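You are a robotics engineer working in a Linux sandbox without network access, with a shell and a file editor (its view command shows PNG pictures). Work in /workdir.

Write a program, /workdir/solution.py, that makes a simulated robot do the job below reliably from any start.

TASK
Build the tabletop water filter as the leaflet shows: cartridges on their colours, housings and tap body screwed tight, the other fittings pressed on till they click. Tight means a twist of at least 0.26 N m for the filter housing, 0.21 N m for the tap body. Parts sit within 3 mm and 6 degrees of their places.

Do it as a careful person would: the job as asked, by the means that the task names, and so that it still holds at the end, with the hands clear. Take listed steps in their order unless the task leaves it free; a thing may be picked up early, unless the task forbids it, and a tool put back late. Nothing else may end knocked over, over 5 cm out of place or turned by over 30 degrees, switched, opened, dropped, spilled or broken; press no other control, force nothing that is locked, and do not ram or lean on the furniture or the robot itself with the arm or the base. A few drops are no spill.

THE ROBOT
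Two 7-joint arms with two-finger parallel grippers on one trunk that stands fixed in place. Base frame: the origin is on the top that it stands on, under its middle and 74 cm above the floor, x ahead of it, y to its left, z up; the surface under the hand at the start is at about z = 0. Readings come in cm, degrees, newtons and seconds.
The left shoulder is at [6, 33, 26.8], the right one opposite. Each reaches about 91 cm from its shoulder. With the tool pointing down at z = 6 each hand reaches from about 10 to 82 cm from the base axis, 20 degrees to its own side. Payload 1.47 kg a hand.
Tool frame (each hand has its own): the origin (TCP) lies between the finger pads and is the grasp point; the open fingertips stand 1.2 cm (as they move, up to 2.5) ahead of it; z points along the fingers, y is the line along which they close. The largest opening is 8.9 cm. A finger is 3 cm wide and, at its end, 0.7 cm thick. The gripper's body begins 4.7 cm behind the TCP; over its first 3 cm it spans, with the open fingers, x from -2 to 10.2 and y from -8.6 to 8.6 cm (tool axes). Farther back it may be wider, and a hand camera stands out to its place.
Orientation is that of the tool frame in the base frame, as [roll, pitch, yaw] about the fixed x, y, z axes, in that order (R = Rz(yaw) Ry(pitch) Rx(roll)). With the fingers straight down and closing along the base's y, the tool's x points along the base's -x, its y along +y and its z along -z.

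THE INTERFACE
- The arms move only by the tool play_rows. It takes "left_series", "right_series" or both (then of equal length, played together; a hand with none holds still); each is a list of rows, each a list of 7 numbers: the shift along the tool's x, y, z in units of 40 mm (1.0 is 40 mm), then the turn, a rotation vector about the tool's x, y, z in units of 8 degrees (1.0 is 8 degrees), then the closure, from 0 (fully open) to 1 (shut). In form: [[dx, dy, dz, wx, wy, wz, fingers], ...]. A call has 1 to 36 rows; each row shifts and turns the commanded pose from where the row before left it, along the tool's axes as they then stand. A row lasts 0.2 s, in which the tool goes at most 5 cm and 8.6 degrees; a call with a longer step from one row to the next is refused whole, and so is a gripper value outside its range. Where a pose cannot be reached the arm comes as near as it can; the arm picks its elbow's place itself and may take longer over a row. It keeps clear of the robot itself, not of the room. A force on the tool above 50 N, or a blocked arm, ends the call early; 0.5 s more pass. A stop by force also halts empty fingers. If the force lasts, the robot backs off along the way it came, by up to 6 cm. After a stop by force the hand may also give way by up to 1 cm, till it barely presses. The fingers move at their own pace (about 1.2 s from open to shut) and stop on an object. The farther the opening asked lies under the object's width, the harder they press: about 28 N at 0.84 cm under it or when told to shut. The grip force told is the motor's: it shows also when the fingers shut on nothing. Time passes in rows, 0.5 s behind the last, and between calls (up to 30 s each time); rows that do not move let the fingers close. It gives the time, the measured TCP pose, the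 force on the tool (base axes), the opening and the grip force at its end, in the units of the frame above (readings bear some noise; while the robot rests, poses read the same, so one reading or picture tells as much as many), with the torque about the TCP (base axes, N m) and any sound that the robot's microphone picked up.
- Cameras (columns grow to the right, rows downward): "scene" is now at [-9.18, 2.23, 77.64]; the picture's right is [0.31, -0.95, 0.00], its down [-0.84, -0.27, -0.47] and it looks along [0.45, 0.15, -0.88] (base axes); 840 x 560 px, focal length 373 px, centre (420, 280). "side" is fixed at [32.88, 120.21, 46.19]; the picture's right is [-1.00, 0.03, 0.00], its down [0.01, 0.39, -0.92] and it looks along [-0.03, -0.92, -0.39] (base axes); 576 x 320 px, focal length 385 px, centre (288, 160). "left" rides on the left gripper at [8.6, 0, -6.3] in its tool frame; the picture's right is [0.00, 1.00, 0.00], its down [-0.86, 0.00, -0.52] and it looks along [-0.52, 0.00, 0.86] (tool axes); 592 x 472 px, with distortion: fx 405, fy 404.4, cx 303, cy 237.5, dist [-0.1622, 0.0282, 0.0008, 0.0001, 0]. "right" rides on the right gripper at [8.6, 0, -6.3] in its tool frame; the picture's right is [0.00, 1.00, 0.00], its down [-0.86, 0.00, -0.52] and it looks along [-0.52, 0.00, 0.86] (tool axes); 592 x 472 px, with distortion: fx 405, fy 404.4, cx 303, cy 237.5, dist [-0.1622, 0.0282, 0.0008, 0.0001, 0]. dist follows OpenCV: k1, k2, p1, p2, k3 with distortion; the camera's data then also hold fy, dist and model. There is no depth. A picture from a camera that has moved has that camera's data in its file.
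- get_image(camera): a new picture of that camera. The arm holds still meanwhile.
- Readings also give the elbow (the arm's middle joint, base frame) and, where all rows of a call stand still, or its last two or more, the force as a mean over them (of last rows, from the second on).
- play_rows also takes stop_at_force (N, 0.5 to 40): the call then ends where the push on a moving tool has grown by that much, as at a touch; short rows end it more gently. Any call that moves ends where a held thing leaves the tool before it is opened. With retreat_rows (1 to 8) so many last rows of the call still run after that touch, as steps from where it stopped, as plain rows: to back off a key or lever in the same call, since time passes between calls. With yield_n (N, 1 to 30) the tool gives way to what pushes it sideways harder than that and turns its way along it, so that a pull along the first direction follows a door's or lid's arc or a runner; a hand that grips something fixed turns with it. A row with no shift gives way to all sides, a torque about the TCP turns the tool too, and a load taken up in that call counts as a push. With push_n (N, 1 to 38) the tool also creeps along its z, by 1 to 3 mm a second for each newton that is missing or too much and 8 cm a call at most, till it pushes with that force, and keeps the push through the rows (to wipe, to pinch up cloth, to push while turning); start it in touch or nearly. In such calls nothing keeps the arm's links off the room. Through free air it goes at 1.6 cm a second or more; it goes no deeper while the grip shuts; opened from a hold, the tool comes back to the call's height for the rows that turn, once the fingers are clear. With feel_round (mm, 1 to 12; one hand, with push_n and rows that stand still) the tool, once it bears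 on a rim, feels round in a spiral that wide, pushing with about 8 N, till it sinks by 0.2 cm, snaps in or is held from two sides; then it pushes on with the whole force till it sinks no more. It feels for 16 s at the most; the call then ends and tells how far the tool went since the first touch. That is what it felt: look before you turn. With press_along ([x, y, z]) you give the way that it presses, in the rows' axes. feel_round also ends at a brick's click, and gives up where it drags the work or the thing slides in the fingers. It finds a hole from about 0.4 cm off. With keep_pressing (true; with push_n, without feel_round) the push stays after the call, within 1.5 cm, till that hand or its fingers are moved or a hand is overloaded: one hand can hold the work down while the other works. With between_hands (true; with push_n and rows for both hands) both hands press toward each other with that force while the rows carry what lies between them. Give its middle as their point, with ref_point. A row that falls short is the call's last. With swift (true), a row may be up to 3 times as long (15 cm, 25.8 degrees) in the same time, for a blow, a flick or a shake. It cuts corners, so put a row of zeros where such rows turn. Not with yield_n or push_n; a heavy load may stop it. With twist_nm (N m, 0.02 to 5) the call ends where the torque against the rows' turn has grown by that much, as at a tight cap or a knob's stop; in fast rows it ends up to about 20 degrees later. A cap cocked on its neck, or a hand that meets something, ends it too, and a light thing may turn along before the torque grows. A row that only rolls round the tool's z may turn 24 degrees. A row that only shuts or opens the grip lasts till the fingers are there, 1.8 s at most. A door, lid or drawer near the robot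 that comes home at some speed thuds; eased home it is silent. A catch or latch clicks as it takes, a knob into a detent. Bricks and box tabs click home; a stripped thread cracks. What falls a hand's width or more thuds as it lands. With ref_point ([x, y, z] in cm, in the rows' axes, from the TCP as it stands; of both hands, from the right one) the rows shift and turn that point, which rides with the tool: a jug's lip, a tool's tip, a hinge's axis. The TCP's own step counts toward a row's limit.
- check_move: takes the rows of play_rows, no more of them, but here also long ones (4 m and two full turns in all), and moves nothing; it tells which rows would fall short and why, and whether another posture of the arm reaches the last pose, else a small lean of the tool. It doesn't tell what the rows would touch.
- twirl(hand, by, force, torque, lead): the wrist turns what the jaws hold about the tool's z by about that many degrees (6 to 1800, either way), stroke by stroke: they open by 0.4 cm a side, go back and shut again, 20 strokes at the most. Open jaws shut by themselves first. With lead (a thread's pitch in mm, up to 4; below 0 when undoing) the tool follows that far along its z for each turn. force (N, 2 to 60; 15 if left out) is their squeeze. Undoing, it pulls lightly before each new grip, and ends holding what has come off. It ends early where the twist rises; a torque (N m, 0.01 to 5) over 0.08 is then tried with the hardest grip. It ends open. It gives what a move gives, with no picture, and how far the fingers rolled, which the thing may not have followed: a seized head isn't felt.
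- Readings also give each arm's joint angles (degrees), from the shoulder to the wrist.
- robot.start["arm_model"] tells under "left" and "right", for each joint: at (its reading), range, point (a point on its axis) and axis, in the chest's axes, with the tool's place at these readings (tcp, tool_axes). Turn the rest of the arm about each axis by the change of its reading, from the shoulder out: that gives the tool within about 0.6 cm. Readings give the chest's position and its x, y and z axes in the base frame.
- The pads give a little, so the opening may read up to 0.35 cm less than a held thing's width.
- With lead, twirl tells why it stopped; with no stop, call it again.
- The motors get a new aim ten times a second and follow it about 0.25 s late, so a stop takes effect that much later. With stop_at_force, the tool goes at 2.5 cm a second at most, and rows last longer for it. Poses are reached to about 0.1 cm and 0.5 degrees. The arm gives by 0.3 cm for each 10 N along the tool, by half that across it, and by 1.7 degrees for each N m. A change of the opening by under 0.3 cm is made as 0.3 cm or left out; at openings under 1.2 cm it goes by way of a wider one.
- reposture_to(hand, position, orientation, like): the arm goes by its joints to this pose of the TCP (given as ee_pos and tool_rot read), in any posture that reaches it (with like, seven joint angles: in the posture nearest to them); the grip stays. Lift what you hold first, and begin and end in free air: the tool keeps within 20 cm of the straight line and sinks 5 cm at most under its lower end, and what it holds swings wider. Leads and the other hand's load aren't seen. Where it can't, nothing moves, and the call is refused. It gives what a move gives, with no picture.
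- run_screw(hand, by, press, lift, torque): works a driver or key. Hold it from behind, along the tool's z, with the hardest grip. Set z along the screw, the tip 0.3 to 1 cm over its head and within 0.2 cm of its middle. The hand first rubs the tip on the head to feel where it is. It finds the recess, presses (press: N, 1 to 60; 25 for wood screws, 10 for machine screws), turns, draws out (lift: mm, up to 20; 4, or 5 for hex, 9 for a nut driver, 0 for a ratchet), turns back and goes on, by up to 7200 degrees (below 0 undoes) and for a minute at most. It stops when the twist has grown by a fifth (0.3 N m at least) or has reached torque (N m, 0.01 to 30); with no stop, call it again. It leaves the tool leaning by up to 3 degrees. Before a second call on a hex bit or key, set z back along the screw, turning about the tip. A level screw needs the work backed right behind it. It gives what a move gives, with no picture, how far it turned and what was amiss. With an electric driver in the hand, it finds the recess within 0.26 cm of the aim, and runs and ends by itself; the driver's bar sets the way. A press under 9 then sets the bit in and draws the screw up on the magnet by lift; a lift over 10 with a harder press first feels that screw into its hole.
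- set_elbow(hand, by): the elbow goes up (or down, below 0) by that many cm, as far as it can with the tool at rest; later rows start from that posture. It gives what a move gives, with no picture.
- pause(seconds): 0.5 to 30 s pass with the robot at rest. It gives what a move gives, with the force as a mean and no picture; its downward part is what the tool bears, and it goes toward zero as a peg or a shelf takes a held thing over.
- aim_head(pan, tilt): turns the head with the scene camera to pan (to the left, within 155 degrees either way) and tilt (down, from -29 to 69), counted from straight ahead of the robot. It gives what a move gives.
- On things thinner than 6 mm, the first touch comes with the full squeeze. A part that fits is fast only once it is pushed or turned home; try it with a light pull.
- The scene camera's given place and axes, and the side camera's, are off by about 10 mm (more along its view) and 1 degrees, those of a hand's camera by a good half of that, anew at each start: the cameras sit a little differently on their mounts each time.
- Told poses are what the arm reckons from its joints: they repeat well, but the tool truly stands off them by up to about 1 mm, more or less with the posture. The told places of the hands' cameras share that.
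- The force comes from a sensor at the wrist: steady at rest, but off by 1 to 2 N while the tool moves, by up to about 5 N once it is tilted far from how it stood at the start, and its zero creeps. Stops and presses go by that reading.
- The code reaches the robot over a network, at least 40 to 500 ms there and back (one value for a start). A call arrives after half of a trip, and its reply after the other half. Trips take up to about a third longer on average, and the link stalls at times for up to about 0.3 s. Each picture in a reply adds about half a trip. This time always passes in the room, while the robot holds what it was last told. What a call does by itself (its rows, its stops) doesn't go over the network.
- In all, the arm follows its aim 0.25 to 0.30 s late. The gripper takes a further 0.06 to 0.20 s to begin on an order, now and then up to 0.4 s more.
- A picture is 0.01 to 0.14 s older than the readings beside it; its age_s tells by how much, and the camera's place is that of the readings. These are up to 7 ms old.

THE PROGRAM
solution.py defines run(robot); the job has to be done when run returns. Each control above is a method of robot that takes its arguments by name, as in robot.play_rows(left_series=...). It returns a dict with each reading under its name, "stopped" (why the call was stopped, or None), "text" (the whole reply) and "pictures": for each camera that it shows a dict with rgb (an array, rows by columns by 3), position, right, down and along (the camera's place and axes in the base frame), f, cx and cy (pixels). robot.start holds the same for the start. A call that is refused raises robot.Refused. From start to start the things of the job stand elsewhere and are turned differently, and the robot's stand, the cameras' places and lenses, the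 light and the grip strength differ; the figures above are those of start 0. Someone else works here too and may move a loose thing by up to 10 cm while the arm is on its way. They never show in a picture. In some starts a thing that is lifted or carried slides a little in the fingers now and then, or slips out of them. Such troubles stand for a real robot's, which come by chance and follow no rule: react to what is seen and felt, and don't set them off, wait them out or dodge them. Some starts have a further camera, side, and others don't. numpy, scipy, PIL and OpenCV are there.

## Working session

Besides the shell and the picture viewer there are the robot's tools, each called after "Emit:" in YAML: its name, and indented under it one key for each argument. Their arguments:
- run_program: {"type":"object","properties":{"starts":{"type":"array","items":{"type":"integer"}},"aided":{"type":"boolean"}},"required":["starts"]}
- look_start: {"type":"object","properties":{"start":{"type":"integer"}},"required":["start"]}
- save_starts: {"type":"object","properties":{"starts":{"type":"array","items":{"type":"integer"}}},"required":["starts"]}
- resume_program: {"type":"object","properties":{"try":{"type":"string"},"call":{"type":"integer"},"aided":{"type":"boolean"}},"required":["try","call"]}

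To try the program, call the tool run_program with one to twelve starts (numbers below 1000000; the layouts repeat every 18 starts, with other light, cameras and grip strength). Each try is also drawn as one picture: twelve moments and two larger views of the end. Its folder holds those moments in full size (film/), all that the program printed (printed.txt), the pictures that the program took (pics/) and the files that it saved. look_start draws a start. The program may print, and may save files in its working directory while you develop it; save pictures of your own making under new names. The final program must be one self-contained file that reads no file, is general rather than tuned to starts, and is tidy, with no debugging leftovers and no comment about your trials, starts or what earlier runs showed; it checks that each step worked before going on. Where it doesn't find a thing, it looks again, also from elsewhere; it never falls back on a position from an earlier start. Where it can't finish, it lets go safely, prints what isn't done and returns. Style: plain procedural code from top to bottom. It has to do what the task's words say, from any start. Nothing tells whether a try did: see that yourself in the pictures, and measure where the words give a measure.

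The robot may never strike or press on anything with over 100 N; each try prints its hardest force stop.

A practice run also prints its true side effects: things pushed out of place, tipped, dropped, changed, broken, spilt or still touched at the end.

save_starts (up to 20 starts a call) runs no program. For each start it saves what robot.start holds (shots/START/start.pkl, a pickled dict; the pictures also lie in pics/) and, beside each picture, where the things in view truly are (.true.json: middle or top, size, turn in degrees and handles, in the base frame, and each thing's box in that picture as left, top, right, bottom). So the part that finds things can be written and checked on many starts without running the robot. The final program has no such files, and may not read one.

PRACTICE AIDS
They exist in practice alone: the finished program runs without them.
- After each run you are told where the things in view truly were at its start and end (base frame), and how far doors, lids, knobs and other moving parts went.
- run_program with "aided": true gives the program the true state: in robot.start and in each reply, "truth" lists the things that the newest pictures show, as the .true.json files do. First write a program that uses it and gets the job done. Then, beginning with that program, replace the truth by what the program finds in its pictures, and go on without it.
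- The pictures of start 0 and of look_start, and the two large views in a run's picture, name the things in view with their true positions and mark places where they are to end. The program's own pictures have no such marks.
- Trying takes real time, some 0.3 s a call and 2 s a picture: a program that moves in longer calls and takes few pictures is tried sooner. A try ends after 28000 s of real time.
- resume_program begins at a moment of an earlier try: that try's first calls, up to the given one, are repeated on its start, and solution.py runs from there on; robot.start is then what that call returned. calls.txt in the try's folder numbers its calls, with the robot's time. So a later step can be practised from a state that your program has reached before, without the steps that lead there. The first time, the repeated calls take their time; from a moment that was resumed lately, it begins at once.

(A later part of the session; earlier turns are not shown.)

```bash
cd /workdir; cat src/10_head.py src/20_arm.py src/30_move.py
```

```text
"""Builds the tabletop water filter as its leaflet shows.

Lengths are in cm and angles in degrees. Poses are 4 x 4 matrices in the robot's base frame.
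"""
from functools import lru_cache
from itertools import islice, product

import cv2
import numpy as np
from scipy.spatial.transform import Rotation

HANDS = ("left", "right")
SIDE = {"left": 1, "right": -1}
OTHER = {"left": "right", "right": "left"}
FULL_OPEN = 8.89
UP = np.array([0.0, 0.0, 1.0])

S = {}  # all that the program knows at the moment


class Trouble(Exception):
    """A step did not work."""


# ---------------------------------------------------------------- poses

def turn(axis, degrees):
    """The pose that turns about an axis through the origin."""
    x, y, z = np.asarray(axis, float) / np.linalg.norm(axis)
    k = np.array([[0, -z, y], [z, 0, -x], [-y, x, 0]])
    pose = np.eye(4)
    pose[:3, :3] += np.sin(np.radians(degrees)) * k + (1 - np.cos(np.radians(degrees))) * k @ k
    return pose


def shift(x, y, z):
    pose = np.eye(4)
    pose[:3, 3] = x, y, z
    return pose


def placed(x, y, z, yaw=0.0):
    return shift(x, y, z) @ turn(UP, yaw)


def raised(pose, height):
    return shift(0, 0, height) @ pose


def inverse(pose):
    back = np.eye(4)
    back[:3, :3] = pose[:3, :3].T
    back[:3, 3] = -pose[:3, :3].T @ pose[:3, 3]
    return back


def carry(pose, points):
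    return points @ pose[:3, :3].T + pose[:3, 3]


def nudged(pose, change):
    """The pose shifted by change[:3] and turned by the rotation vector change[3:], in its own axes."""
    step = shift(*change[:3])
    step[:3, :3] = cv2.Rodrigues(np.radians(np.asarray(change[3:], float)))[0]
    return pose @ step


def turn_vector(matrix):
    return np.degrees(cv2.Rodrigues(np.ascontiguousarray(matrix[:3, :3]))[0].ravel())


def wrap(degrees):
    return (degrees + 180) % 360 - 180


def bearing(vector):
    return np.degrees(np.arctan2(vector[1], vector[0]))


def heading(degrees):
    return np.array([np.cos(np.radians(degrees)), np.sin(np.radians(degrees)), 0.0])


def pointing_down(point, yaw, tilt=0.0):
    """A tool pose with the camera's side toward yaw; tilt lifts that side."""
    return placed(*point, yaw) @ turn((0, 1, 0), -tilt) @ np.diag([1.0, -1.0, -1.0, 1.0])


# ---------------------------------------------------------------- the robot's shape

def read_pose(hand):
    pose = shift(*S["reading"][hand + "_ee_pos"])
    pose[:3, :3] = Rotation.from_euler("xyz", S["reading"][hand + "_tool_rot"], degrees=True).as_matrix()
    return pose


def tool(hand):
    """The tool's pose: by the newest picture if nothing has moved since, or else as read."""
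    return S["fine"][hand] if hand in S["fine"] else read_pose(hand)


def joints(hand):
    return np.array(S["reading"][hand + "_joint angles"], float)


def opening(hand):
    return S["reading"][hand + "_opening"]


def force(hand):
    return np.array(S["reading"][hand + "_contact_force"], float)


def fingertip(width):
    """How far the fingertips stand ahead of the TCP at this opening."""
    return np.sqrt(5.5 ** 2 - (width / 2 - 0.9) ** 2) - 3.0


def learn_arms(start):
    for hand in HANDS:
        model = start["arm_model"][hand]
        chest = np.array(start["chest position"], float)
        axes = np.array(model["axis"], float)
        axes /= np.linalg.norm(axes, axis=1)[:, None]
        rest = shift(*(model["tcp"] + chest))
        rest[:3, :3] = Rotation.from_matrix(np.array(model["tool_axes"]).T).as_matrix()
        cross = np.array([[[0, -z, y], [z, 0, -x], [-y, x, 0]] for x, y, z in axes])
        S[hand] = {"at": np.array(model["at"]), "range": np.array(model["range"]), "rest": rest,
                   "points": np.array(model["point"]) + chest, "axes": axes, "cross": cross,
                   "grip": FULL_OPEN, "load": None, "mount": MOUNT, "bias": np.eye(4),
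                   "finger margin": 90, "white": np.array([1.03, 1, 0.96], np.float32)}


def forward(hand, angles):
    """The tool's pose and each joint's point and axis at these joint angles."""
    arm = S[hand]
    change = np.radians(angles - arm["at"])[:, None, None]
    turns = np.eye(3) + np.sin(change) * arm["cross"] + (1 - np.cos(change)) * (arm["cross"] @ arm["cross"])
    steps = np.zeros((7, 4, 4))
    steps[:, :3, :3], steps[:, 3, 3] = turns, 1
    steps[:, :3, 3] = arm["points"] - np.einsum("nij,nj->ni", turns, arm["points"])
    for k in range(1, 7):
        steps[k] = steps[k - 1] @ steps[k]
    points = np.einsum("nij,nj->ni", steps[:, :3, :3], arm["points"]) + steps[:, :3, 3]
    return steps[6] @ arm["rest"], points, np.einsum("nij,nj->ni", steps[:, :3, :3], arm["axes"])


def solve(hand, angles, goal, rounds=6):
    """The joint angles nearest to the given ones that reach the goal, or None."""
    for _ in range(rounds):
        pose, points, axes = forward(hand, angles)
        miss = np.r_[(goal[:3, 3] - pose[:3, 3]) / 30, np.radians(turn_vector(goal @ inverse(pose)))]
        size = np.linalg.norm(miss)
        if size < 0.004:
            return angles
        arms = (pose[:3, 3] - points) / 30
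        sweep = axes[:, [1, 2, 0]] * arms[:, [2, 0, 1]] - axes[:, [2, 0, 1]] * arms[:, [1, 2, 0]]
        jacobian = np.hstack([sweep, axes])
        step = jacobian @ np.linalg.solve(jacobian.T @ jacobian + 5e-4 * np.eye(6), miss)
        angles = angles + np.degrees(step * min(1, 0.5 / np.abs(step).max()))
    return None


def joint_margin(hand, angles):
    low, high = S[hand]["range"].T
    return min((angles - low).min(), (high - angles).min())


def arm_balls(hand, angles):
    """Balls (x, y, z, radius) that hold the arm: 9 for column and shoulder, 7 to the elbow, 9 to the flange."""
    pose, points, axes = forward(hand, angles)
    shoulder, elbow, wrist = points[1], points[3], points[4]
    upper = (points[2] - shoulder) / np.linalg.norm(points[2] - shoulder)
    fore = axes[4] * np.sign(axes[4] @ (wrist - elbow))
    bulge = -SIDE[hand] * axes[1]
    balls = [(shoulder - UP * 24.8, 6.0), (shoulder - UP * 19, 5.0), (shoulder - UP * 14, 5.0),
             (shoulder - UP * 9, 5.3), (shoulder - UP * 3, 5.5), (shoulder, 5.8),
             (shoulder + 7 * bulge, 6.0), (shoulder + 8 * bulge + 7 * upper, 5.5),
             (shoulder + 6 * bulge + 13 * upper, 5.5)]
    balls += [(shoulder + k * upper, 5.5) for k in (12, 18, 24)]
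    balls += [(elbow + k * axes[3], 5.5) for k in (-5, 0, 5)] + [(wrist - 30 * fore, 5.5)]
    balls += [(wrist - k * fore, 5.0) for k in (24, 18, 12, 6, 0)]
    balls += [((wrist + pose[:3, 3] - 24.7 * pose[:3, 2]) / 2, 5.0)]
    balls += [(pose[:3, 3] - k * pose[:3, 2], 4.4) for k in (25, 20, 15)]
    return pose, np.array([[*centre, radius] for centre, radius in balls])


MAST = np.array([[0, 0, 2, 6.8], [0, 0, 6, 6.5], [0, 0, 10, 6.0], [5, 0, 10.5, 3.5]]
                + [[-0.15 * k, 0, 11 + k, 3.5] for k in range(5, 66, 5)], float)


@lru_cache(maxsize=200)
def gripper_points(width):
    """Points on the gripper's skin in the tool frame: those of the fingers, and those of the rest."""
    tip, half = fingertip(width), width / 2
    fingers = [(x, side * (half + out), tip - back)
               for back, thick in ((0, 0.7), (0.8, 1.45), (1.7, 1.45), (2.6, 1.45), (3.5, 1.45), (4.4, 1.45))
               for x in (-1.5, -0.75, 0, 0.75, 1.5) for out in (0, thick) for side in (-1, 1)]
    swing = np.radians(54.15) - np.arcsin((half - 0.9) / 5.5)
    heel, knee = np.array([half + 1.45, tip - 4.4]), np.array([3.5 + 5.3 * np.cos(swing), 5.3 * np.sin(swing) - 8.95])
    rest = [(x, side * y, z) for part in np.linspace(1 / 6, 1, 6) for y, z in [heel + part * (knee - heel)]
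            for x in np.array([-1, 0, 1]) * (1.5 if part < 0.7 else 0.9) for side in (-1, 1)]
    rest += [(x, y, -5.0) for x in (-1.8, 0, 1.8) for y in np.linspace(-5.2, 5.2, 7)]
    for z, wide, long in ((-7.7, 2.4, 5.4), (-9.5, 3.3, 5.2), (-12, 3.9, 4.6)):
        rest += [(wide * np.cos(a), long * np.sin(a), z) for a in np.radians(np.arange(0, 360, 22.5))]
    rest += [(x, y, z) for x, z in ((6.9, -5.9), (9.0, -4.65), (10.3, -6.7), (8.2, -8.0), (-5.5, -10.5), (-5.5, -14.5))
             for y in (-1.4, 0, 1.4)]
    rest += [(x, 0, z) for x, z in ((6.5, -9.5), (5.0, -11.0))]
    return np.array(fingers, float), np.array(rest, float)


def hand_points(width, load=None):
    return np.vstack(gripper_points(width) + (() if load is None else (load,)))


def standing_balls(hand, angles):
    """Balls round an arm that stands still, with its gripper."""
    pose, balls = arm_balls(hand, angles)
    spots = np.array([(0, 0, -9, 5), (0, 5, -5, 4), (0, -5, -5, 4), (0, 4, 0, 2.5), (0, -4, 0, 2.5), (9, 0, -7, 3)], float)
    return np.vstack([balls, np.c_[carry(pose, spots[:, :3]), spots[:, 3]]])


def self_gap(hand, angles, points, others):
    """The least distance of the arm and the given tool points from the rest of the robot, and the arm's balls."""
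    pose, balls = arm_balls(hand, angles)
    skin = carry(pose, points)
    fixed = np.vstack([others, balls[:12]])
    gap = (np.linalg.norm(skin[:, None] - fixed[:, :3], axis=2) - fixed[:, 3]).min()
    for moving, still in ((balls[9:], others), (balls[19:], balls[:9])):
        apart = np.linalg.norm(moving[:, None, :3] - still[:, :3], axis=2) - moving[:, 3:] - still[:, 3]
        gap = min(gap, apart.min())
    return gap, balls


# ---------------------------------------------------------------- moving

CELL, MAP_CORNER, MAP_SHAPE = 0.25, np.array([-60.0, -120.0]), (640, 960)
TRAVEL_HEIGHT = 12.5  # what travels stays above every loose thing
ROLL_LIMIT = 165  # of the last joint


def cells(points):
    index = ((points[..., :2] - MAP_CORNER) / CELL).astype(int)
    return np.clip(index[..., 0], 0, MAP_SHAPE[0] - 1), np.clip(index[..., 1], 0, MAP_SHAPE[1] - 1)


def widened(heights, margin):
    size = 2 * int(round(margin / CELL)) + 1
    return cv2.dilate(heights, cv2.getStructuringElement(cv2.MORPH_ELLIPSE, (size, size)))


def headroom(heights, points):
    """How far the points stay above the height map at the least (over the last axis of a stack)."""
    return (points[..., 2] - heights[cells(points)]).min(axis=-1)


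def polar(hand, pose):
    """A pose as bearing and distance from the shoulder, height, lean (two numbers) and yaw, both from the bearing."""
    offset = pose[:3, 3] - S[hand]["points"][1]
    local = turn(UP, -bearing(offset)) @ pose
    lean = np.cross(-UP, local[:3, 2])
    angle = np.degrees(np.arctan2(np.linalg.norm(lean), -local[2, 2]))
    lean *= angle / max(np.linalg.norm(lean), 1e-9)
    yaw = bearing((nudged(np.eye(4), np.r_[0, 0, 0, -lean]) @ local)[:3, 0])
    return np.array([bearing(offset), np.hypot(*offset[:2]), pose[2, 3], lean[0], lean[1], yaw])


def from_polar(hand, values):
    around, distance, height, lean_x, lean_y, yaw = values
    x, y, _ = S[hand]["points"][1] + distance * heading(around)
    return nudged(placed(x, y, height, around), (0, 0, 0, lean_x, lean_y, 0)) @ pointing_down((0, 0, 0), yaw)


def line(start, goal, step=4.8):
    """Poses on the straight way to the goal, a row apart."""
    way, rotation = goal[:3, 3] - start[:3, 3], turn_vector(inverse(start) @ goal)
    count = int(np.ceil(max(np.linalg.norm(way) / step, np.linalg.norm(rotation) / 8.4, 1)))
    return [shift(*(way * k / count)) @ nudged(start, np.r_[0, 0, 0, rotation * k / count])
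            for k in range(1, count + 1)]


def arc(hand, first, last, bow):
    """Poses on a way round the shoulder between two polar places, a row apart; bow widens its middle."""
    def at(part):
        return from_polar(hand, first + part * (last - first) + [0, bow * np.sin(np.pi * part), 0, 0, 0, 0])
    parts = np.linspace(0, 1, 13)
    poses = [at(part) for part in parts]
    rows = [max(np.linalg.norm(b[:3, 3] - a[:3, 3]) / 4.6, np.linalg.norm(turn_vector(inverse(a) @ b)) / 8.1) + 1e-6
            for a, b in zip(poses, poses[1:])]
    total = np.r_[0, np.cumsum(rows)]
    return [at(part) for part in np.interp(np.linspace(0, total[-1], int(total[-1]) + 2), total, parts)]


def follow(hand, angles, poses, points, others, heights):
    """The joint angles after going through the poses, or None where the arm cannot or would touch something."""
    for pose in poses:
        angles = solve(hand, angles, pose)
        if angles is None or joint_margin(hand, angles) < 6:
            return None
        apart, balls = self_gap(hand, angles, points, others)
        if apart < 1 or headroom(heights, balls[12:, :3] - balls[12:, 3:] * UP) < 0.5:
            return None
    return angles


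def rest_of_robot(hand):
    return np.vstack([MAST, standing_balls(OTHER[hand], joints(OTHER[hand]))])


def roll_sense(hand):
    """1 where the last joint turns the tool about its z, -1 where against it."""
    return np.sign(S[hand]["axes"][6] @ S[hand]["rest"][:3, 2])


def lean(pose):
    return np.degrees(np.arccos(np.clip(-pose[2, 2], -1, 1)))


def exits(pose, points, room):
    """The ways out of a pose, as corners: none but straight up, or a little up and back along a leaning tool."""
    up = raised(pose, max(1.5 - headroom(room["roomy"], carry(pose, points)), 0))
    back = line(up, up @ shift(0, 0, -11), 1)
    free = lean(pose) > 10 and all(headroom(room["roomy"], carry(spot, points)) > 0.5 for spot in back)
    return [[pose], [pose, up, back[-1]]][:1 + free]


def overhead(hand, first, last, bow, extra, points, room):
    """Poses on an arc between two polar places, raised to clear all that is under them."""
    level = arc(hand, first, last, bow)
    swept = np.array([carry(pose, points) for pose in level])
    short = np.linalg.norm(level[0][:2, 3] - level[-1][:2, 3]) < 6
    floor = np.maximum(room["wide"][cells(swept)] + 2.2, 0 if short else TRAVEL_HEIGHT)
    tops = np.array([pose[2, 3] for pose in level]) + np.maximum((floor - swept[..., 2]).max(axis=1), 0) + extra
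    tops = np.minimum(np.maximum.accumulate(tops), np.maximum.accumulate(tops[::-1])[::-1])
    for k in range(1, len(tops)):
        tops[k] = max(tops[k], tops[k - 1] - 1.2)
        tops[-k - 1] = max(tops[-k - 1], tops[-k] - 1.2)
    return [raised(pose, top - pose[2, 3]) for pose, top in zip(level, tops)]


def route(hand, start, angles, goal, points, room, others):
    """A free way up, round and down to the goal: its poses and the joint angles at its end, or None."""
    for (bow, extra), out, into in product(((0, 0), (12, 0), (-10, 0), (0, 8), (20, 6)),
                                           exits(start, points, room), exits(goal, points, room)):
        first, last = polar(hand, out[-1]), polar(hand, into[-1])
        for twist in sorted(wrap(last[5] - first[5]) + np.array([0, 360, -360]), key=abs):
            if abs(angles[6] - roll_sense(hand) * twist) > 215:
                continue
            last[5], poses = first[5] + twist, [start]
            for pose in out + overhead(hand, first, last, bow, extra, points, room) + into[::-1]:
                if np.abs(pose - poses[-1]).max() > 1e-3:
                    poses += line(poses[-1], pose, 4.95)
            end = follow(hand, angles, poses[1:], points[::3], others, room["widest"])
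            if end is not None:
                return poses[1:] or [goal], end
    return None


def command(name, **arguments):
    """Calls one of the robot's controls and keeps its readings."""
    S["reading"], S["fine"] = getattr(S["robot"], name)(**arguments), {}
    return S["reading"]


def rows_through(start, poses, width):
    rows = []
    for pose in poses:
        step = inverse(start) @ pose
        closure = np.clip(1 - width / FULL_OPEN, 0, 1)
        rows.append([float(value) for value in (*step[:3, 3] / 4, *turn_vector(step) / 8, closure)])
        start = pose
    return rows


def play(hand, poses, **options):
    """Takes the tool through the poses; returns why it stopped early, or None."""
    for first in range(0, len(poses), 34):
        part = poses[first:first + 34]
        part = line(tool(hand), part[0], 4.98) + part[1:]
        reply = command("play_rows", **{hand + "_series": rows_through(tool(hand), part, S[hand]["grip"])}, **options)
        if reply["stopped"]:
            return reply["stopped"]
    return None


def park_pose(hand):
    return from_polar(hand, [SIDE[hand] * 70, 36, 36, 0, 0, 0])


def park_posture(hand):
    """The joint angles at the park with the elbow straight up."""
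    angles = joints(hand) * (0, 1, 0, 1, 0, 1, 0)
    offset = forward(hand, angles)[0][:3, 3] - S[hand]["points"][1]
    angles[0] = np.sign(S[hand]["axes"][0][2]) * wrap(SIDE[hand] * 70 - bearing(offset))
    angles[6] = roll_sense(hand) * turn_vector(inverse(forward(hand, angles)[0]) @ park_pose(hand))[2]
    return solve(hand, angles, park_pose(hand), 30)


def free_way(hand, goal):
    points = hand_points(max(S[hand]["grip"], opening(hand)), S[hand]["load"])
    return route(hand, tool(hand), joints(hand), goal, points, S["room"], rest_of_robot(hand))


def go(hand, poses):
    stopped = play(hand, poses + poses[-1:])
    if stopped or np.linalg.norm(tool(hand)[:3, 3] - poses[-1][:3, 3]) > 0.6:
        raise Trouble("the %s hand did not get there: %s" % (hand, stopped))


def park(hand):
    """Takes the arm out of the way, and sets its posture right if that has wandered."""
    goal = park_pose(hand)
    if np.linalg.norm(tool(hand)[:3, 3] - goal[:3, 3]) > 2:
        way = free_way(hand, goal)
        go(hand, way[0] if way else line(tool(hand), raised(tool(hand), max(goal[2, 3] - tool(hand)[2, 3], 0))))
    if np.abs(joints(hand) - S[hand]["parked"]).max() > 30:
        rotation = Rotation.from_matrix(goal[:3, :3]).as_euler("xyz", degrees=True)
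        command("reposture_to", hand=hand, position=goal[:3, 3].tolist(), orientation=rotation.tolist(),
                like=S[hand]["parked"].tolist())


def travel(hand, goal):
    """Takes the tool to the goal through free air, by way of the park if need be."""
    way = free_way(hand, goal)
    if way is None:
        park(hand)
        way = free_way(hand, goal)
    if way is None:
        raise Trouble("no free way for the %s hand" % hand)
    go(hand, way[0])
```

```bash
cd /workdir; cat src/40_shapes.py src/50_see.py
```

```text
# ---------------------------------------------------------------- the shapes of things
# A solid is (colour, corner points, core line); a shape is a set of convex solids.

def rod(colour, start, end, radius, end_radius=None, sides=36):
    start, end = np.array(start, float), np.array(end, float)
    axis = (end - start) / np.linalg.norm(end - start)
    across = np.cross(axis, (0, 1, 0) if abs(axis[1]) < 0.9 else (1, 0, 0))
    across /= np.linalg.norm(across)
    angles = np.arange(sides)[:, None] * 2 * np.pi / sides
    circle = np.cos(angles) * across + np.sin(angles) * np.cross(axis, across)
    return colour, np.vstack([start + radius * circle, end + (end_radius or radius) * circle]), (start, end)


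def lathe(*sections, at=(0, 0)):
    """Upright round solids, each given as (colour, bottom, top, radius[, radius at the top])."""
    return [rod(colour, (*at, bottom), (*at, top), *radii) for colour, bottom, top, *radii in sections]


def block(colour, low, high):
    corners = np.array([(x, y, z) for x in (low[0], high[0]) for y in (low[1], high[1]) for z in (low[2], high[2])], float)
    middle, half = corners.mean(axis=0), np.ptp(corners, axis=0) / 2
    along = np.where(half == half.max(), half - np.median(half), 0)
    return colour, corners, (middle - along, middle + along)


def hoop(colour, inner, outer, bottom, top, at=(0, 0), count=12):
    solids = []
    for k in range(count):
        rays = np.array([heading(360 * (k + part) / count) for part in np.linspace(0, 1, 4)])
        corners = np.vstack([rays * radius + (*at, z) for radius in (inner, outer) for z in (bottom, top)])
        solids.append((colour, corners, (corners[0], corners[3])))
    return solids


def frame(colour, length, width, wall, bottom, top, at=(0, 0)):
    (x, y), a, b = at, length / 2, width / 2
    return ([block(colour, (x - a, y + k, bottom), (x + a, y + k + wall, top)) for k in (-b, b - wall)]
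            + [block(colour, (x + k, y - b, bottom), (x + k + wall, y + b, top)) for k in (-a, a - wall)])


def beneath(solid, depth):
    """The solid, to be drawn before whatever stands on it."""
    return solid[0], solid[1], (np.array([0.0, 0.0, -depth]), np.array([0.0, 0.0, -depth - 1]))


def shape(solids):
    points = np.vstack([solid[1] for solid in solids])
    ends = np.cumsum([len(solid[1]) for solid in solids])
    middle = (points.min(axis=0) + points.max(axis=0)) / 2
    return {"points": points, "spans": list(zip(np.r_[0, ends[:-1]], ends)), "middle": middle,
            "colours": [solid[0] for solid in solids], "cores": np.array([solid[2] for solid in solids], float),
            "radius": np.linalg.norm(points - middle, axis=1).max()}


def cartridge_shape(colour, pleats):
    return shape(lathe(("hole", -0.01, 0, 0.65), (colour, 0, 1.4, 1.9), (pleats, 1.4, 7.6, 1.8),
                       (colour, 7.6, 9.2, 1.9), ("hole", 9.2, 9.21, 0.65)))


def elbow_shape(colour):
    return shape(lathe(("hole", -0.01, 0, 0.55), (colour, 0, 3.1, 0.9), (colour, 3.1, 3.4, 0.9, 0.65))
                 + [rod(colour, (0, -0.6, 2.5), (0, -1.9, 2.5), 0.7), rod("white", (0, -1.9, 2.5), (0, -2.2, 2.5), 0.6)])


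def spout_shape():
    bend = [(3.35 - 3.35 * np.cos(a), 0, 6.85 + 3.35 * np.sin(a)) for a in np.radians(np.arange(0, 181, 15))]
    path = [(0, 0, 2.6)] + bend + [(6.7, 0, 6.15)]
    return shape(lathe(("chrome", 0, 2.2, 0.95), ("chrome", 2.2, 2.6, 0.95, 0.6))
                 + [rod("chrome", a, b, 0.6, sides=16) for a, b in zip(path, path[1:])]
                 + lathe(("black", 5.1, 6.15, 0.65), at=(6.7, 0)))


TOP = 3.8  # height of the base's deck
SOCKETS = {"yellow": (-11.9, 3.3), "black": (-3.4, 3.3), "green": (5.1, 3.3)}
STUBS = {"red": (-13.9, -4.2), "orange": (-9.4, -4.2), "grey": (-4.4, -4.2), "blue": (0.6, -4.2), "pink": (12.93, 3.3)}
STUD, WELL_FRAME = (5.6, -4.2), (12.3, -4.02)
PEGS = [(4.0, 8.55), (-9.0, 8.55), (-9.0, -0.4), (-9.55, -8.4), (-4.05, -8.4)]  # on the right tray; the first bears the spout


def base_shape():
    solids = [beneath(block("deck", (-16.4, -7.7, 0), (16.6, 7.3, TOP - 0.05)), 200)]
    for colour, at in STUBS.items():
        solids += [beneath(lathe((colour, TOP, TOP + 0.02, 1.19), at=at)[0], 100)]
        solids += lathe(("white", TOP, TOP + 1.2, 0.5), ("white", TOP + 1.2, TOP + 1.32, 0.5, 0.4), at=at)
    for colour, (x, y) in SOCKETS.items():
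        solids += [beneath(block(colour, (x - 2.98, -0.94, TOP), (x + 2.98, 0.14, TOP + 0.02)), 100),
                   beneath(lathe((colour, TOP, TOP + 0.05, 2.1), at=(x, y))[0], 100)]
        solids += hoop("white", 2.1, 2.34, TOP, TOP + 1.3, (x, y))
        solids += lathe((colour, TOP, TOP + 2.15, 0.6), (colour, TOP + 2.15, TOP + 2.35, 0.6, 0.4), at=(x, y))
    return shape(solids + lathe(("yellow", TOP, TOP + 1.55, 0.58), at=STUD)
                 + frame("deck", 7.4, 6.4, 0.3, TOP, TOP + 0.5, WELL_FRAME))


def tray_shape(fittings):
    corners = np.array([(*(heading(a)[:2] * 1.3 + np.sign(heading(a)[:2]) * 11.35), z)
                        for a in np.arange(5, 360, 10) for z in (0, 0.5)])
    rim = [beneath(solid, 100) for solid in frame("tray", 25.1, 25.1, 0.4, 0.5, 0.8)]
    return shape([beneath(("tray", corners, None), 200)] + rim + fittings)


def finger_shape(width):
    tip, solids = fingertip(width) - 0.2, []
    for side in (-1, 1):
        for colour, back, thick, ahead in (("finger", 3.8, 0.72, 0), ("deck", 7.0, 1.1, 0.9), ("deck", 9.0, 3.5, 4.5)):
            inner, outer = sorted((side * width / 2, side * (width / 2 + thick)))
            solids.append(block(colour, (-1.45, inner, tip - back), (1.45, outer, tip - ahead)))
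    return shape(solids)


SHAPES = {
    "base": base_shape(),
    "ring tray": tray_shape([block("tray", (-11.8, y - 0.25, 0.5), (11.8, y + 0.25, 1.2)) for y in (-10.05, -7.65)]),
    "peg tray": tray_shape([block("tray", (6.45, y - 0.25, 0.5), (11.05, y + 0.25, 1.2)) for y in (-9.7, -8.1)]
                           + lathe(("grey", 0.5, 5.55, 0.69), at=(10.7, 8.55))
                           + [lathe(("grey", 0.5, 1.55, 0.48), at=at)[0] for at in PEGS]),
    "ring": shape(hoop("red", 2.49, 2.8, 0, 0.42, count=24)),
    "yellow cartridge": cartridge_shape("yellow", "pleats"),
    "black cartridge": cartridge_shape("black", "black"),
    "green cartridge": cartridge_shape("green", "pleats"),
    "housing": shape(lathe(("blue", 0, 1.35, 2.78), ("clear", 1.35, 7.3, 2.7), ("blue", 7.3, 9.65, 2.8),
                           ("blue", 9.65, 10.2, 2.8, 2.1))),
    "drip well": shape(frame("grey", 6.6, 5.6, 0.3, 0, 1.7) + frame("rim", 6.55, 5.55, 0.25, 1.7, 1.78)
                       + [beneath(block("grey", (-3.3, -2.8, 0), (3.3, 2.8, 0.2)), 50)]),
    "tap washer": shape(lathe(("black", 0, 0.6, 1.9), ("hole", 0.6, 0.61, 0.68))),
    "mineral cartridge": shape(lathe(("hole", -0.01, 0, 0.52), ("pink", 0, 2.4, 1.6), ("white", 2.4, 6.4, 1.61),
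                                     ("pink", 6.4, 7.8, 1.6), ("pink", 7.8, 8.4, 1.6, 1.07))),
    "drip grid": shape([beneath(block("black", (-2.9, -2.4, 0), (2.9, 2.4, 1.2)), 50)]
                       + lathe(("black", 1.2, 2.55, 0.65), ("rim", 2.55, 2.56, 0.6), at=(2.1, 0))
                       + [beneath(block("hole", (x - 0.15, -2.0, 1.19), (x + 0.15, 2.0, 1.2)), 25)
                          for x in np.arange(-2.35, 2.4, 0.67)]),
    "tap body": shape(lathe(("hole", -0.01, 0, 0.7), ("chrome", 0, 4.6, 1.4), ("chrome", 4.6, 5.0, 1.4, 1.0),
                            ("yellow", 5.0, 6.3, 0.5))),
    "flow knob": shape(lathe(("hole", -0.01, 0, 0.52), ("blue", 0, 2.0, 1.4), ("blue", 2.0, 2.2, 1.4, 1.15))),
    "gauge": shape(lathe(("hole", -0.01, 0, 0.52), ("yellow", 0, 1.8, 0.88), ("chrome", 1.8, 3.38, 2.0),
                         ("white", 3.38, 3.4, 1.88))),
    "orange elbow": elbow_shape("orange"),
    "red elbow": elbow_shape("red"),
    "spout": spout_shape(),
}

# ---------------------------------------------------------------- seeing

WIDTH, HEIGHT = 720, 560  # of a picture without its distortion
MOUNT = np.array([[0, -0.8558, -0.5173, 8.62], [1, 0, 0, 0], [0, -0.5173, 0.8558, -6.35], [0, 0, 0, 1]])

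COLOURS = {  # hue, saturation, its spread along and across, brightness, its spread as a logarithm
    "red": (1, 0.62, 0.16, 0.06, 0.50, 0.6), "orange": (24, 0.80, 0.10, 0.05, 0.58, 0.6),
    "yellow": (43, 0.78, 0.14, 0.06, 0.52, 0.7), "green": (141, 0.54, 0.14, 0.07, 0.35, 0.8),
    "blue": (220, 0.65, 0.14, 0.06, 0.42, 0.8), "pink": (-21, 0.44, 0.09, 0.05, 0.52, 0.6),
    "wood": (31, 0.46, 0.10, 0.04, 0.48, 0.5), "tray": (214, 0.14, 0.045, 0.035, 0.32, 0.4),
    "black": (20, 0.05, 0.14, 0.10, 0.12, 0.55), "grey": (20, 0.01, 0.06, 0.04, 0.33, 0.35),
    "white": (30, 0.04, 0.08, 0.05, 0.74, 0.28)}
CONTRAST = {"black": -1, "hole": -1, "finger": -1, "white": 1, "rim": 1}  # darker or lighter than what is beside it


def colour_shares(pixels):
    """For pixels (..., 3), the chance of each of COLOURS (..., 11)."""
    red, green, blue = np.moveaxis(np.asarray(pixels, np.float32), -1, 0)[..., None]
    value = np.maximum(np.maximum(red, green), blue) + 3
    a, b = (red - (green + blue) / 2) / value, (green - blue) * 0.866 / value
    stretch = (value - 3 - np.minimum(np.minimum(red, green), blue)) / value / (np.hypot(a, b) + 1e-6)
    a, b = a * stretch, b * stretch
    hue, saturation, along, across, light, spread = np.array(list(COLOURS.values()), np.float32).T
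    cos, sin = np.cos(np.radians(hue)), np.sin(np.radians(hue))
    miss = (((a * cos + b * sin - saturation) / along) ** 2 + ((b * cos - a * sin) / across) ** 2
            + ((np.log(value / 255) - np.log(light)) / spread) ** 2)
    chance = (1 + miss / 8) ** -4
    return chance / (chance.sum(axis=-1, keepdims=True) + 0.02)


def make_view(hand, picture):
    lens = np.array([[picture["f"], 0, picture["cx"]], [0, picture["fy"], picture["cy"]], [0, 0, 1]])
    pinhole = np.array([[picture["f"], 0, WIDTH / 2], [0, picture["f"], HEIGHT / 2], [0, 0, 1]])
    x, y = cv2.initUndistortRectifyMap(lens, np.array(picture["dist"]), None, pinhole, (WIDTH, HEIGHT), cv2.CV_32FC1)
    rows, columns = picture["rgb"].shape[:2]
    image = cv2.GaussianBlur(cv2.remap(picture["rgb"], x, y, cv2.INTER_CUBIC, borderMode=cv2.BORDER_REPLICATE), (0, 0), 0.6)
    eye = shift(*picture["position"])
    eye[:3, :3] = Rotation.from_matrix(np.array([picture["right"], picture["down"], picture["along"]]).T).as_matrix()
    return {"hand": hand, "told": eye @ inverse(MOUNT), "read": read_pose(hand), "opening": opening(hand),
            "focal": picture["f"], "image": image, "filled": (x > 3) & (x < columns - 4) & (y > 3) & (y < rows - 4)}


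def look(hand):
    view = make_view(hand, S["robot"].get_image(camera=hand)["pictures"][hand])
    S["views"] = S["views"][-19:] + [view]
    S["fine"][hand] = tool_of(view)
    return view


def tool_of(view):
    """The tool's pose at a picture: the camera's told place is finer than the reading, but has a steady bias."""
    bias = S[view["hand"]]["bias"]
    pose = bias @ view["told"]
    pose[:3, 3] = view["told"][:3, 3] + bias[:3, 3]
    return pose


def camera(view):
    return tool_of(view) @ S[view["hand"]]["mount"]


def before(view, pose):
    """The pose in the camera's own frame."""
    return inverse(camera(view)) @ pose


def project(view, seen, points):
    """The pixels of a thing's points, given the thing's pose in the camera's frame."""
    points = carry(seen, points)
    return points[..., :2] / np.maximum(points[..., 2:], 0.5) * view["focal"] + (WIDTH / 2, HEIGHT / 2)


def on_level(view, pixels, height):
    """Where the pixels' rays meet a level plane."""
    eye = camera(view)
    rays = np.c_[(pixels - (WIDTH / 2, HEIGHT / 2)) / view["focal"], np.ones(len(pixels))] @ eye[:3, :3].T
    return eye[:3, 3] + rays * ((height - eye[2, 3]) / np.minimum(rays[:, 2:], -1e-3))


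def pick(image, pixels):
    spots = np.round(pixels).astype(int)
    return image[np.clip(spots[..., 1], 0, image.shape[0] - 1), np.clip(spots[..., 0], 0, image.shape[1] - 1)]


def middle(form, pose):
    return carry(pose, form["middle"])


def in_sight(view, form, pose):
    seen = before(view, pose)
    depth = middle(form, seen)[2]
    off = np.abs(project(view, seen, form["middle"]) - (WIDTH / 2, HEIGHT / 2)) - (WIDTH / 2, HEIGHT / 2)
    return depth > 2 and off.max() < form["radius"] * view["focal"] / depth


def paint(mask, view, form, seen, value):
    pixels = np.clip(project(view, seen, form["points"]), -3000, 3000).astype(np.int32)
    for first, last in form["spans"]:
        cv2.fillConvexPoly(mask, cv2.convexHull(pixels[first:last]), value)


def open_part(view, hiders=(), fingers=True):
    """The pixels that show neither the fingers nor any of the hiders (shape, pose)."""
    hidden = np.zeros((HEIGHT, WIDTH), np.uint8)
    if fingers:
        paint(hidden, view, finger_shape(view["opening"]), inverse(S[view["hand"]]["mount"]), 1)
        hidden = cv2.dilate(hidden, np.ones((S[view["hand"]]["finger margin"],) * 2, np.uint8))
    for form, pose in hiders:
        if in_sight(view, form, pose):
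            paint(hidden, view, form, before(view, pose), 1)
    return view["filled"] & (cv2.dilate(hidden, np.ones((5, 5), np.uint8)) == 0)


def outline(view, form, seen, most=300):
    """Points on a shape's visible edges, their outward normals in the picture and the colours inside of them."""
    pixels = np.clip(project(view, seen, form["points"]), -3000, 3000).astype(np.float32)
    eye, start, run = inverse(seen)[:3, 3], form["cores"][:, 0], form["cores"][:, 1] - form["cores"][:, 0]
    part = np.clip(((eye - start) * run).sum(axis=1) / ((run ** 2).sum(axis=1) + 1e-9), 0.002, 0.998)
    distance = np.linalg.norm(start + part[:, None] * run - eye, axis=1)
    labels, sides = np.zeros((HEIGHT, WIDTH), np.uint8), []
    for k in np.argsort(-distance):
        first, last = form["spans"][k]
        hull = cv2.convexHull(pixels[first:last], returnPoints=False).ravel() + first
        cv2.fillConvexPoly(labels, (pixels[hull] * 16).astype(np.int32), int(k + 1), shift=4)
        sides.append((hull, np.append(hull[1:], hull[0]), np.full(len(hull), k)))
    tail, head, solid = np.hstack(sides)
    step = pixels[head] - pixels[tail]
    length = np.linalg.norm(step, axis=1) + 1e-6
    total = np.cumsum(length)
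    along = np.arange(0, total[-1], max(1.5, total[-1] / 12 / most))
    side = np.searchsorted(total, along)
    part = (1 - (total[side] - along) / length[side])[:, None]
    normals = step[side, ::-1] * (1, -1) / length[side, None]
    spots, solid = pixels[tail[side]] + part * step[side], solid[side]
    colours = np.array([""] + form["colours"])
    inner, outer = pick(labels, spots - 1.4 * normals), pick(labels, spots + 1.8 * normals)
    keep = np.flatnonzero((inner == solid + 1) & (colours[inner] != colours[outer]) & (colours[inner] != "deck")
                          & (np.r_[np.inf, distance][outer] > distance[solid]) & pick(view["filled"], spots))
    keep = keep[np.linspace(0, len(keep) - 1, min(most, len(keep))).astype(int)]
    points = form["points"][tail[side]] * (1 - part) + form["points"][head[side]] * part
    return points[keep], normals[keep], colours[inner[keep]]


def edges(view, spots, normals, colours, reach):
    """Along each normal: where edges lie and how well each suits the colour inside of it."""
    steps = np.arange(-reach - 2, reach + 2.5)
    lines = (spots[:, None] + steps[:, None] * normals[:, None]).astype(np.float32)
    beside = (normals[:, None, ::-1] * (0.8, -0.8)).astype(np.float32)
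    samples = sum(cv2.remap(view["image"], lines + k * beside, None, cv2.INTER_LINEAR).astype(np.float32)
                  for k in (-1, 1)) * (0.5 / S[view["hand"]]["white"])
    slope = np.linalg.norm(samples[:, 2:] - samples[:, :-2], axis=2)
    left, peak, right = slope[:, :-2], slope[:, 1:-1], slope[:, 2:]
    offsets = steps[2:-2] + np.clip(0.5 * (left - right) / np.minimum(left - 2 * peak + right, -1e-6), -0.5, 0.5)
    light = samples.mean(axis=2)
    sharp = (peak / (light[:, 2:-2] + 30) / 0.16) ** 2
    contrast = np.array([CONTRAST.get(colour, 0) for colour in colours])[:, None]
    suits = np.where(contrast * (light[:, :-4] - light[:, 4:]) < 0, 0.1, 1.0)
    for k, colour in enumerate(list(COLOURS)[:6]):
        rows = colours == colour
        if rows.any():
            share = colour_shares(samples[rows])[..., k]
            suits[rows] = np.clip(0.25 + 2 * (share[:, :-4] - share[:, 4:]), 0.1, 1)
    return offsets, ((peak >= left) & (peak > right)) * suits * sharp / (1 + sharp)


def align(items, slack, reaches):
    """Finds the changes that lay shapes on the pictures' edges.

    An item is (view, mask, shape, a function from the changes to the shape's pose in the camera's frame).
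    Returns the changes, their spread, and for each item how many points were seen and how many lie on an edge.
    """
    change, stiffness = np.zeros(len(slack)), np.diag(np.asarray(slack, float) ** -2)
    spread, tally = np.array(slack, float), np.zeros((len(items), 2))
    for reach in reaches:
        found = []
        for k, (view, mask, form, seen) in enumerate(items):
            points, normals, colours = outline(view, form, seen(change), 500 if form["radius"] > 10 else 250)
            spots = project(view, seen(change), points)
            keep = pick(mask, spots)
            if keep.sum() > 5:
                points, normals, spots = points[keep], normals[keep], spots[keep]
                moves = [((project(view, seen(change + 1e-3 * step), points) - spots) * normals).sum(axis=1) / 1e-3
                         for step in np.eye(len(slack))]
                found.append((np.array(moves).T, *edges(view, spots, normals, colours[keep], reach), np.full(len(spots), k)))
        if not found:
            break
        moves, offsets, strengths, owner = (np.concatenate(column) for column in zip(*found))
        step = np.zeros(len(slack))
        for blur in np.geomspace(reach * 0.6, max(0.7, reach * 0.2), 7):
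            pull = strengths * np.exp(-0.5 * ((offsets - (moves @ step)[:, None]) / blur) ** 2)
            total = pull.sum(axis=1)
            weighted = moves.T * (total / (total + 0.2) / blur ** 2 / 8)
            aim = (pull * offsets).sum(axis=1) / (total + 1e-9)
            step = np.linalg.solve(weighted @ moves + stiffness, weighted @ aim - stiffness @ change)
        change = change + step
        spread = np.sqrt(np.diag(np.linalg.inv(weighted @ moves + stiffness)))
        support = (strengths * np.exp(-0.5 * (offsets - (moves @ step)[:, None]) ** 2 / 1.2 ** 2)).max(axis=1)
        tally = np.array([np.bincount(owner, weights, len(items)) for weights in (None, support)]).T
    return change, spread, tally


def refine(sights, form, pose, axes, slack, reaches=(8, 4, 2)):
    """Fits one thing to the (view, mask) sights; slack is its freedom along and about the given axes.

    Returns the pose, the share of its outline that lies on edges, and the spread of the result.
    """
    def changed(change):
        return nudged(axes, change) @ inverse(axes) @ pose

    items = [(view, mask, form, lambda change, back=inverse(camera(view)): back @ changed(change)) for view, mask in sights]
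    change, spread, tally = align(items, slack, reaches)
    return changed(change), tally[:, 1].sum() / (tally[:, 0].sum() + 15), spread


def calibrate(hand, views, base):
    """Finds how the camera sits on the hand, and its colour cast, from pictures of the fingers and of the base."""
    def mount(change):
        return nudged(np.eye(4), change[:6] + start) @ MOUNT

    S[hand]["bias"] = nudged(np.eye(4), np.median(
        [np.r_[view["read"][:3, 3] - view["told"][:3, 3], turn_vector(view["read"] @ inverse(view["told"]))]
         for view in views], axis=0))
    fingers = [(view, view["filled"], finger_shape(view["opening"]), lambda change: inverse(mount(change)))
               for view in views[-4:]]
    bases = [(view, open_part(view), SHAPES["base"],
              lambda change, pose=tool_of(view): inverse(pose @ mount(change)) @ nudged(base, change[6:]))
             for view in views if in_sight(view, SHAPES["base"], base)]
    start = np.zeros(6)
    start = align(fingers, [1] * 3 + [0.01] * 3, (50, 30, 16, 8, 4))[0]
    change, _, tally = align(bases + fingers, [0.3] * 3 + [1.0] * 3 + [0.8, 0.8, 0.05, 0.05, 0.05, 2],
                             (22, 14, 10, 8, 6, 4, 4, 2, 2))
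    S[hand]["mount"], S[hand]["finger margin"], base = mount(change), 9, nudged(base, change[6:])
    deck = np.array([(x, -2.0, TOP) for x in range(-15, 5)])
    pixels = np.vstack([pick(view["image"], project(view, before(view, base), deck)) for view in views[-3:]]) + 1.0
    S[hand]["white"] = np.median(pixels / pixels[:, 1:2], axis=0).astype(np.float32)
    return base, tally[:len(bases), 1].sum() / (tally[:len(bases), 0].sum() + 15)
```

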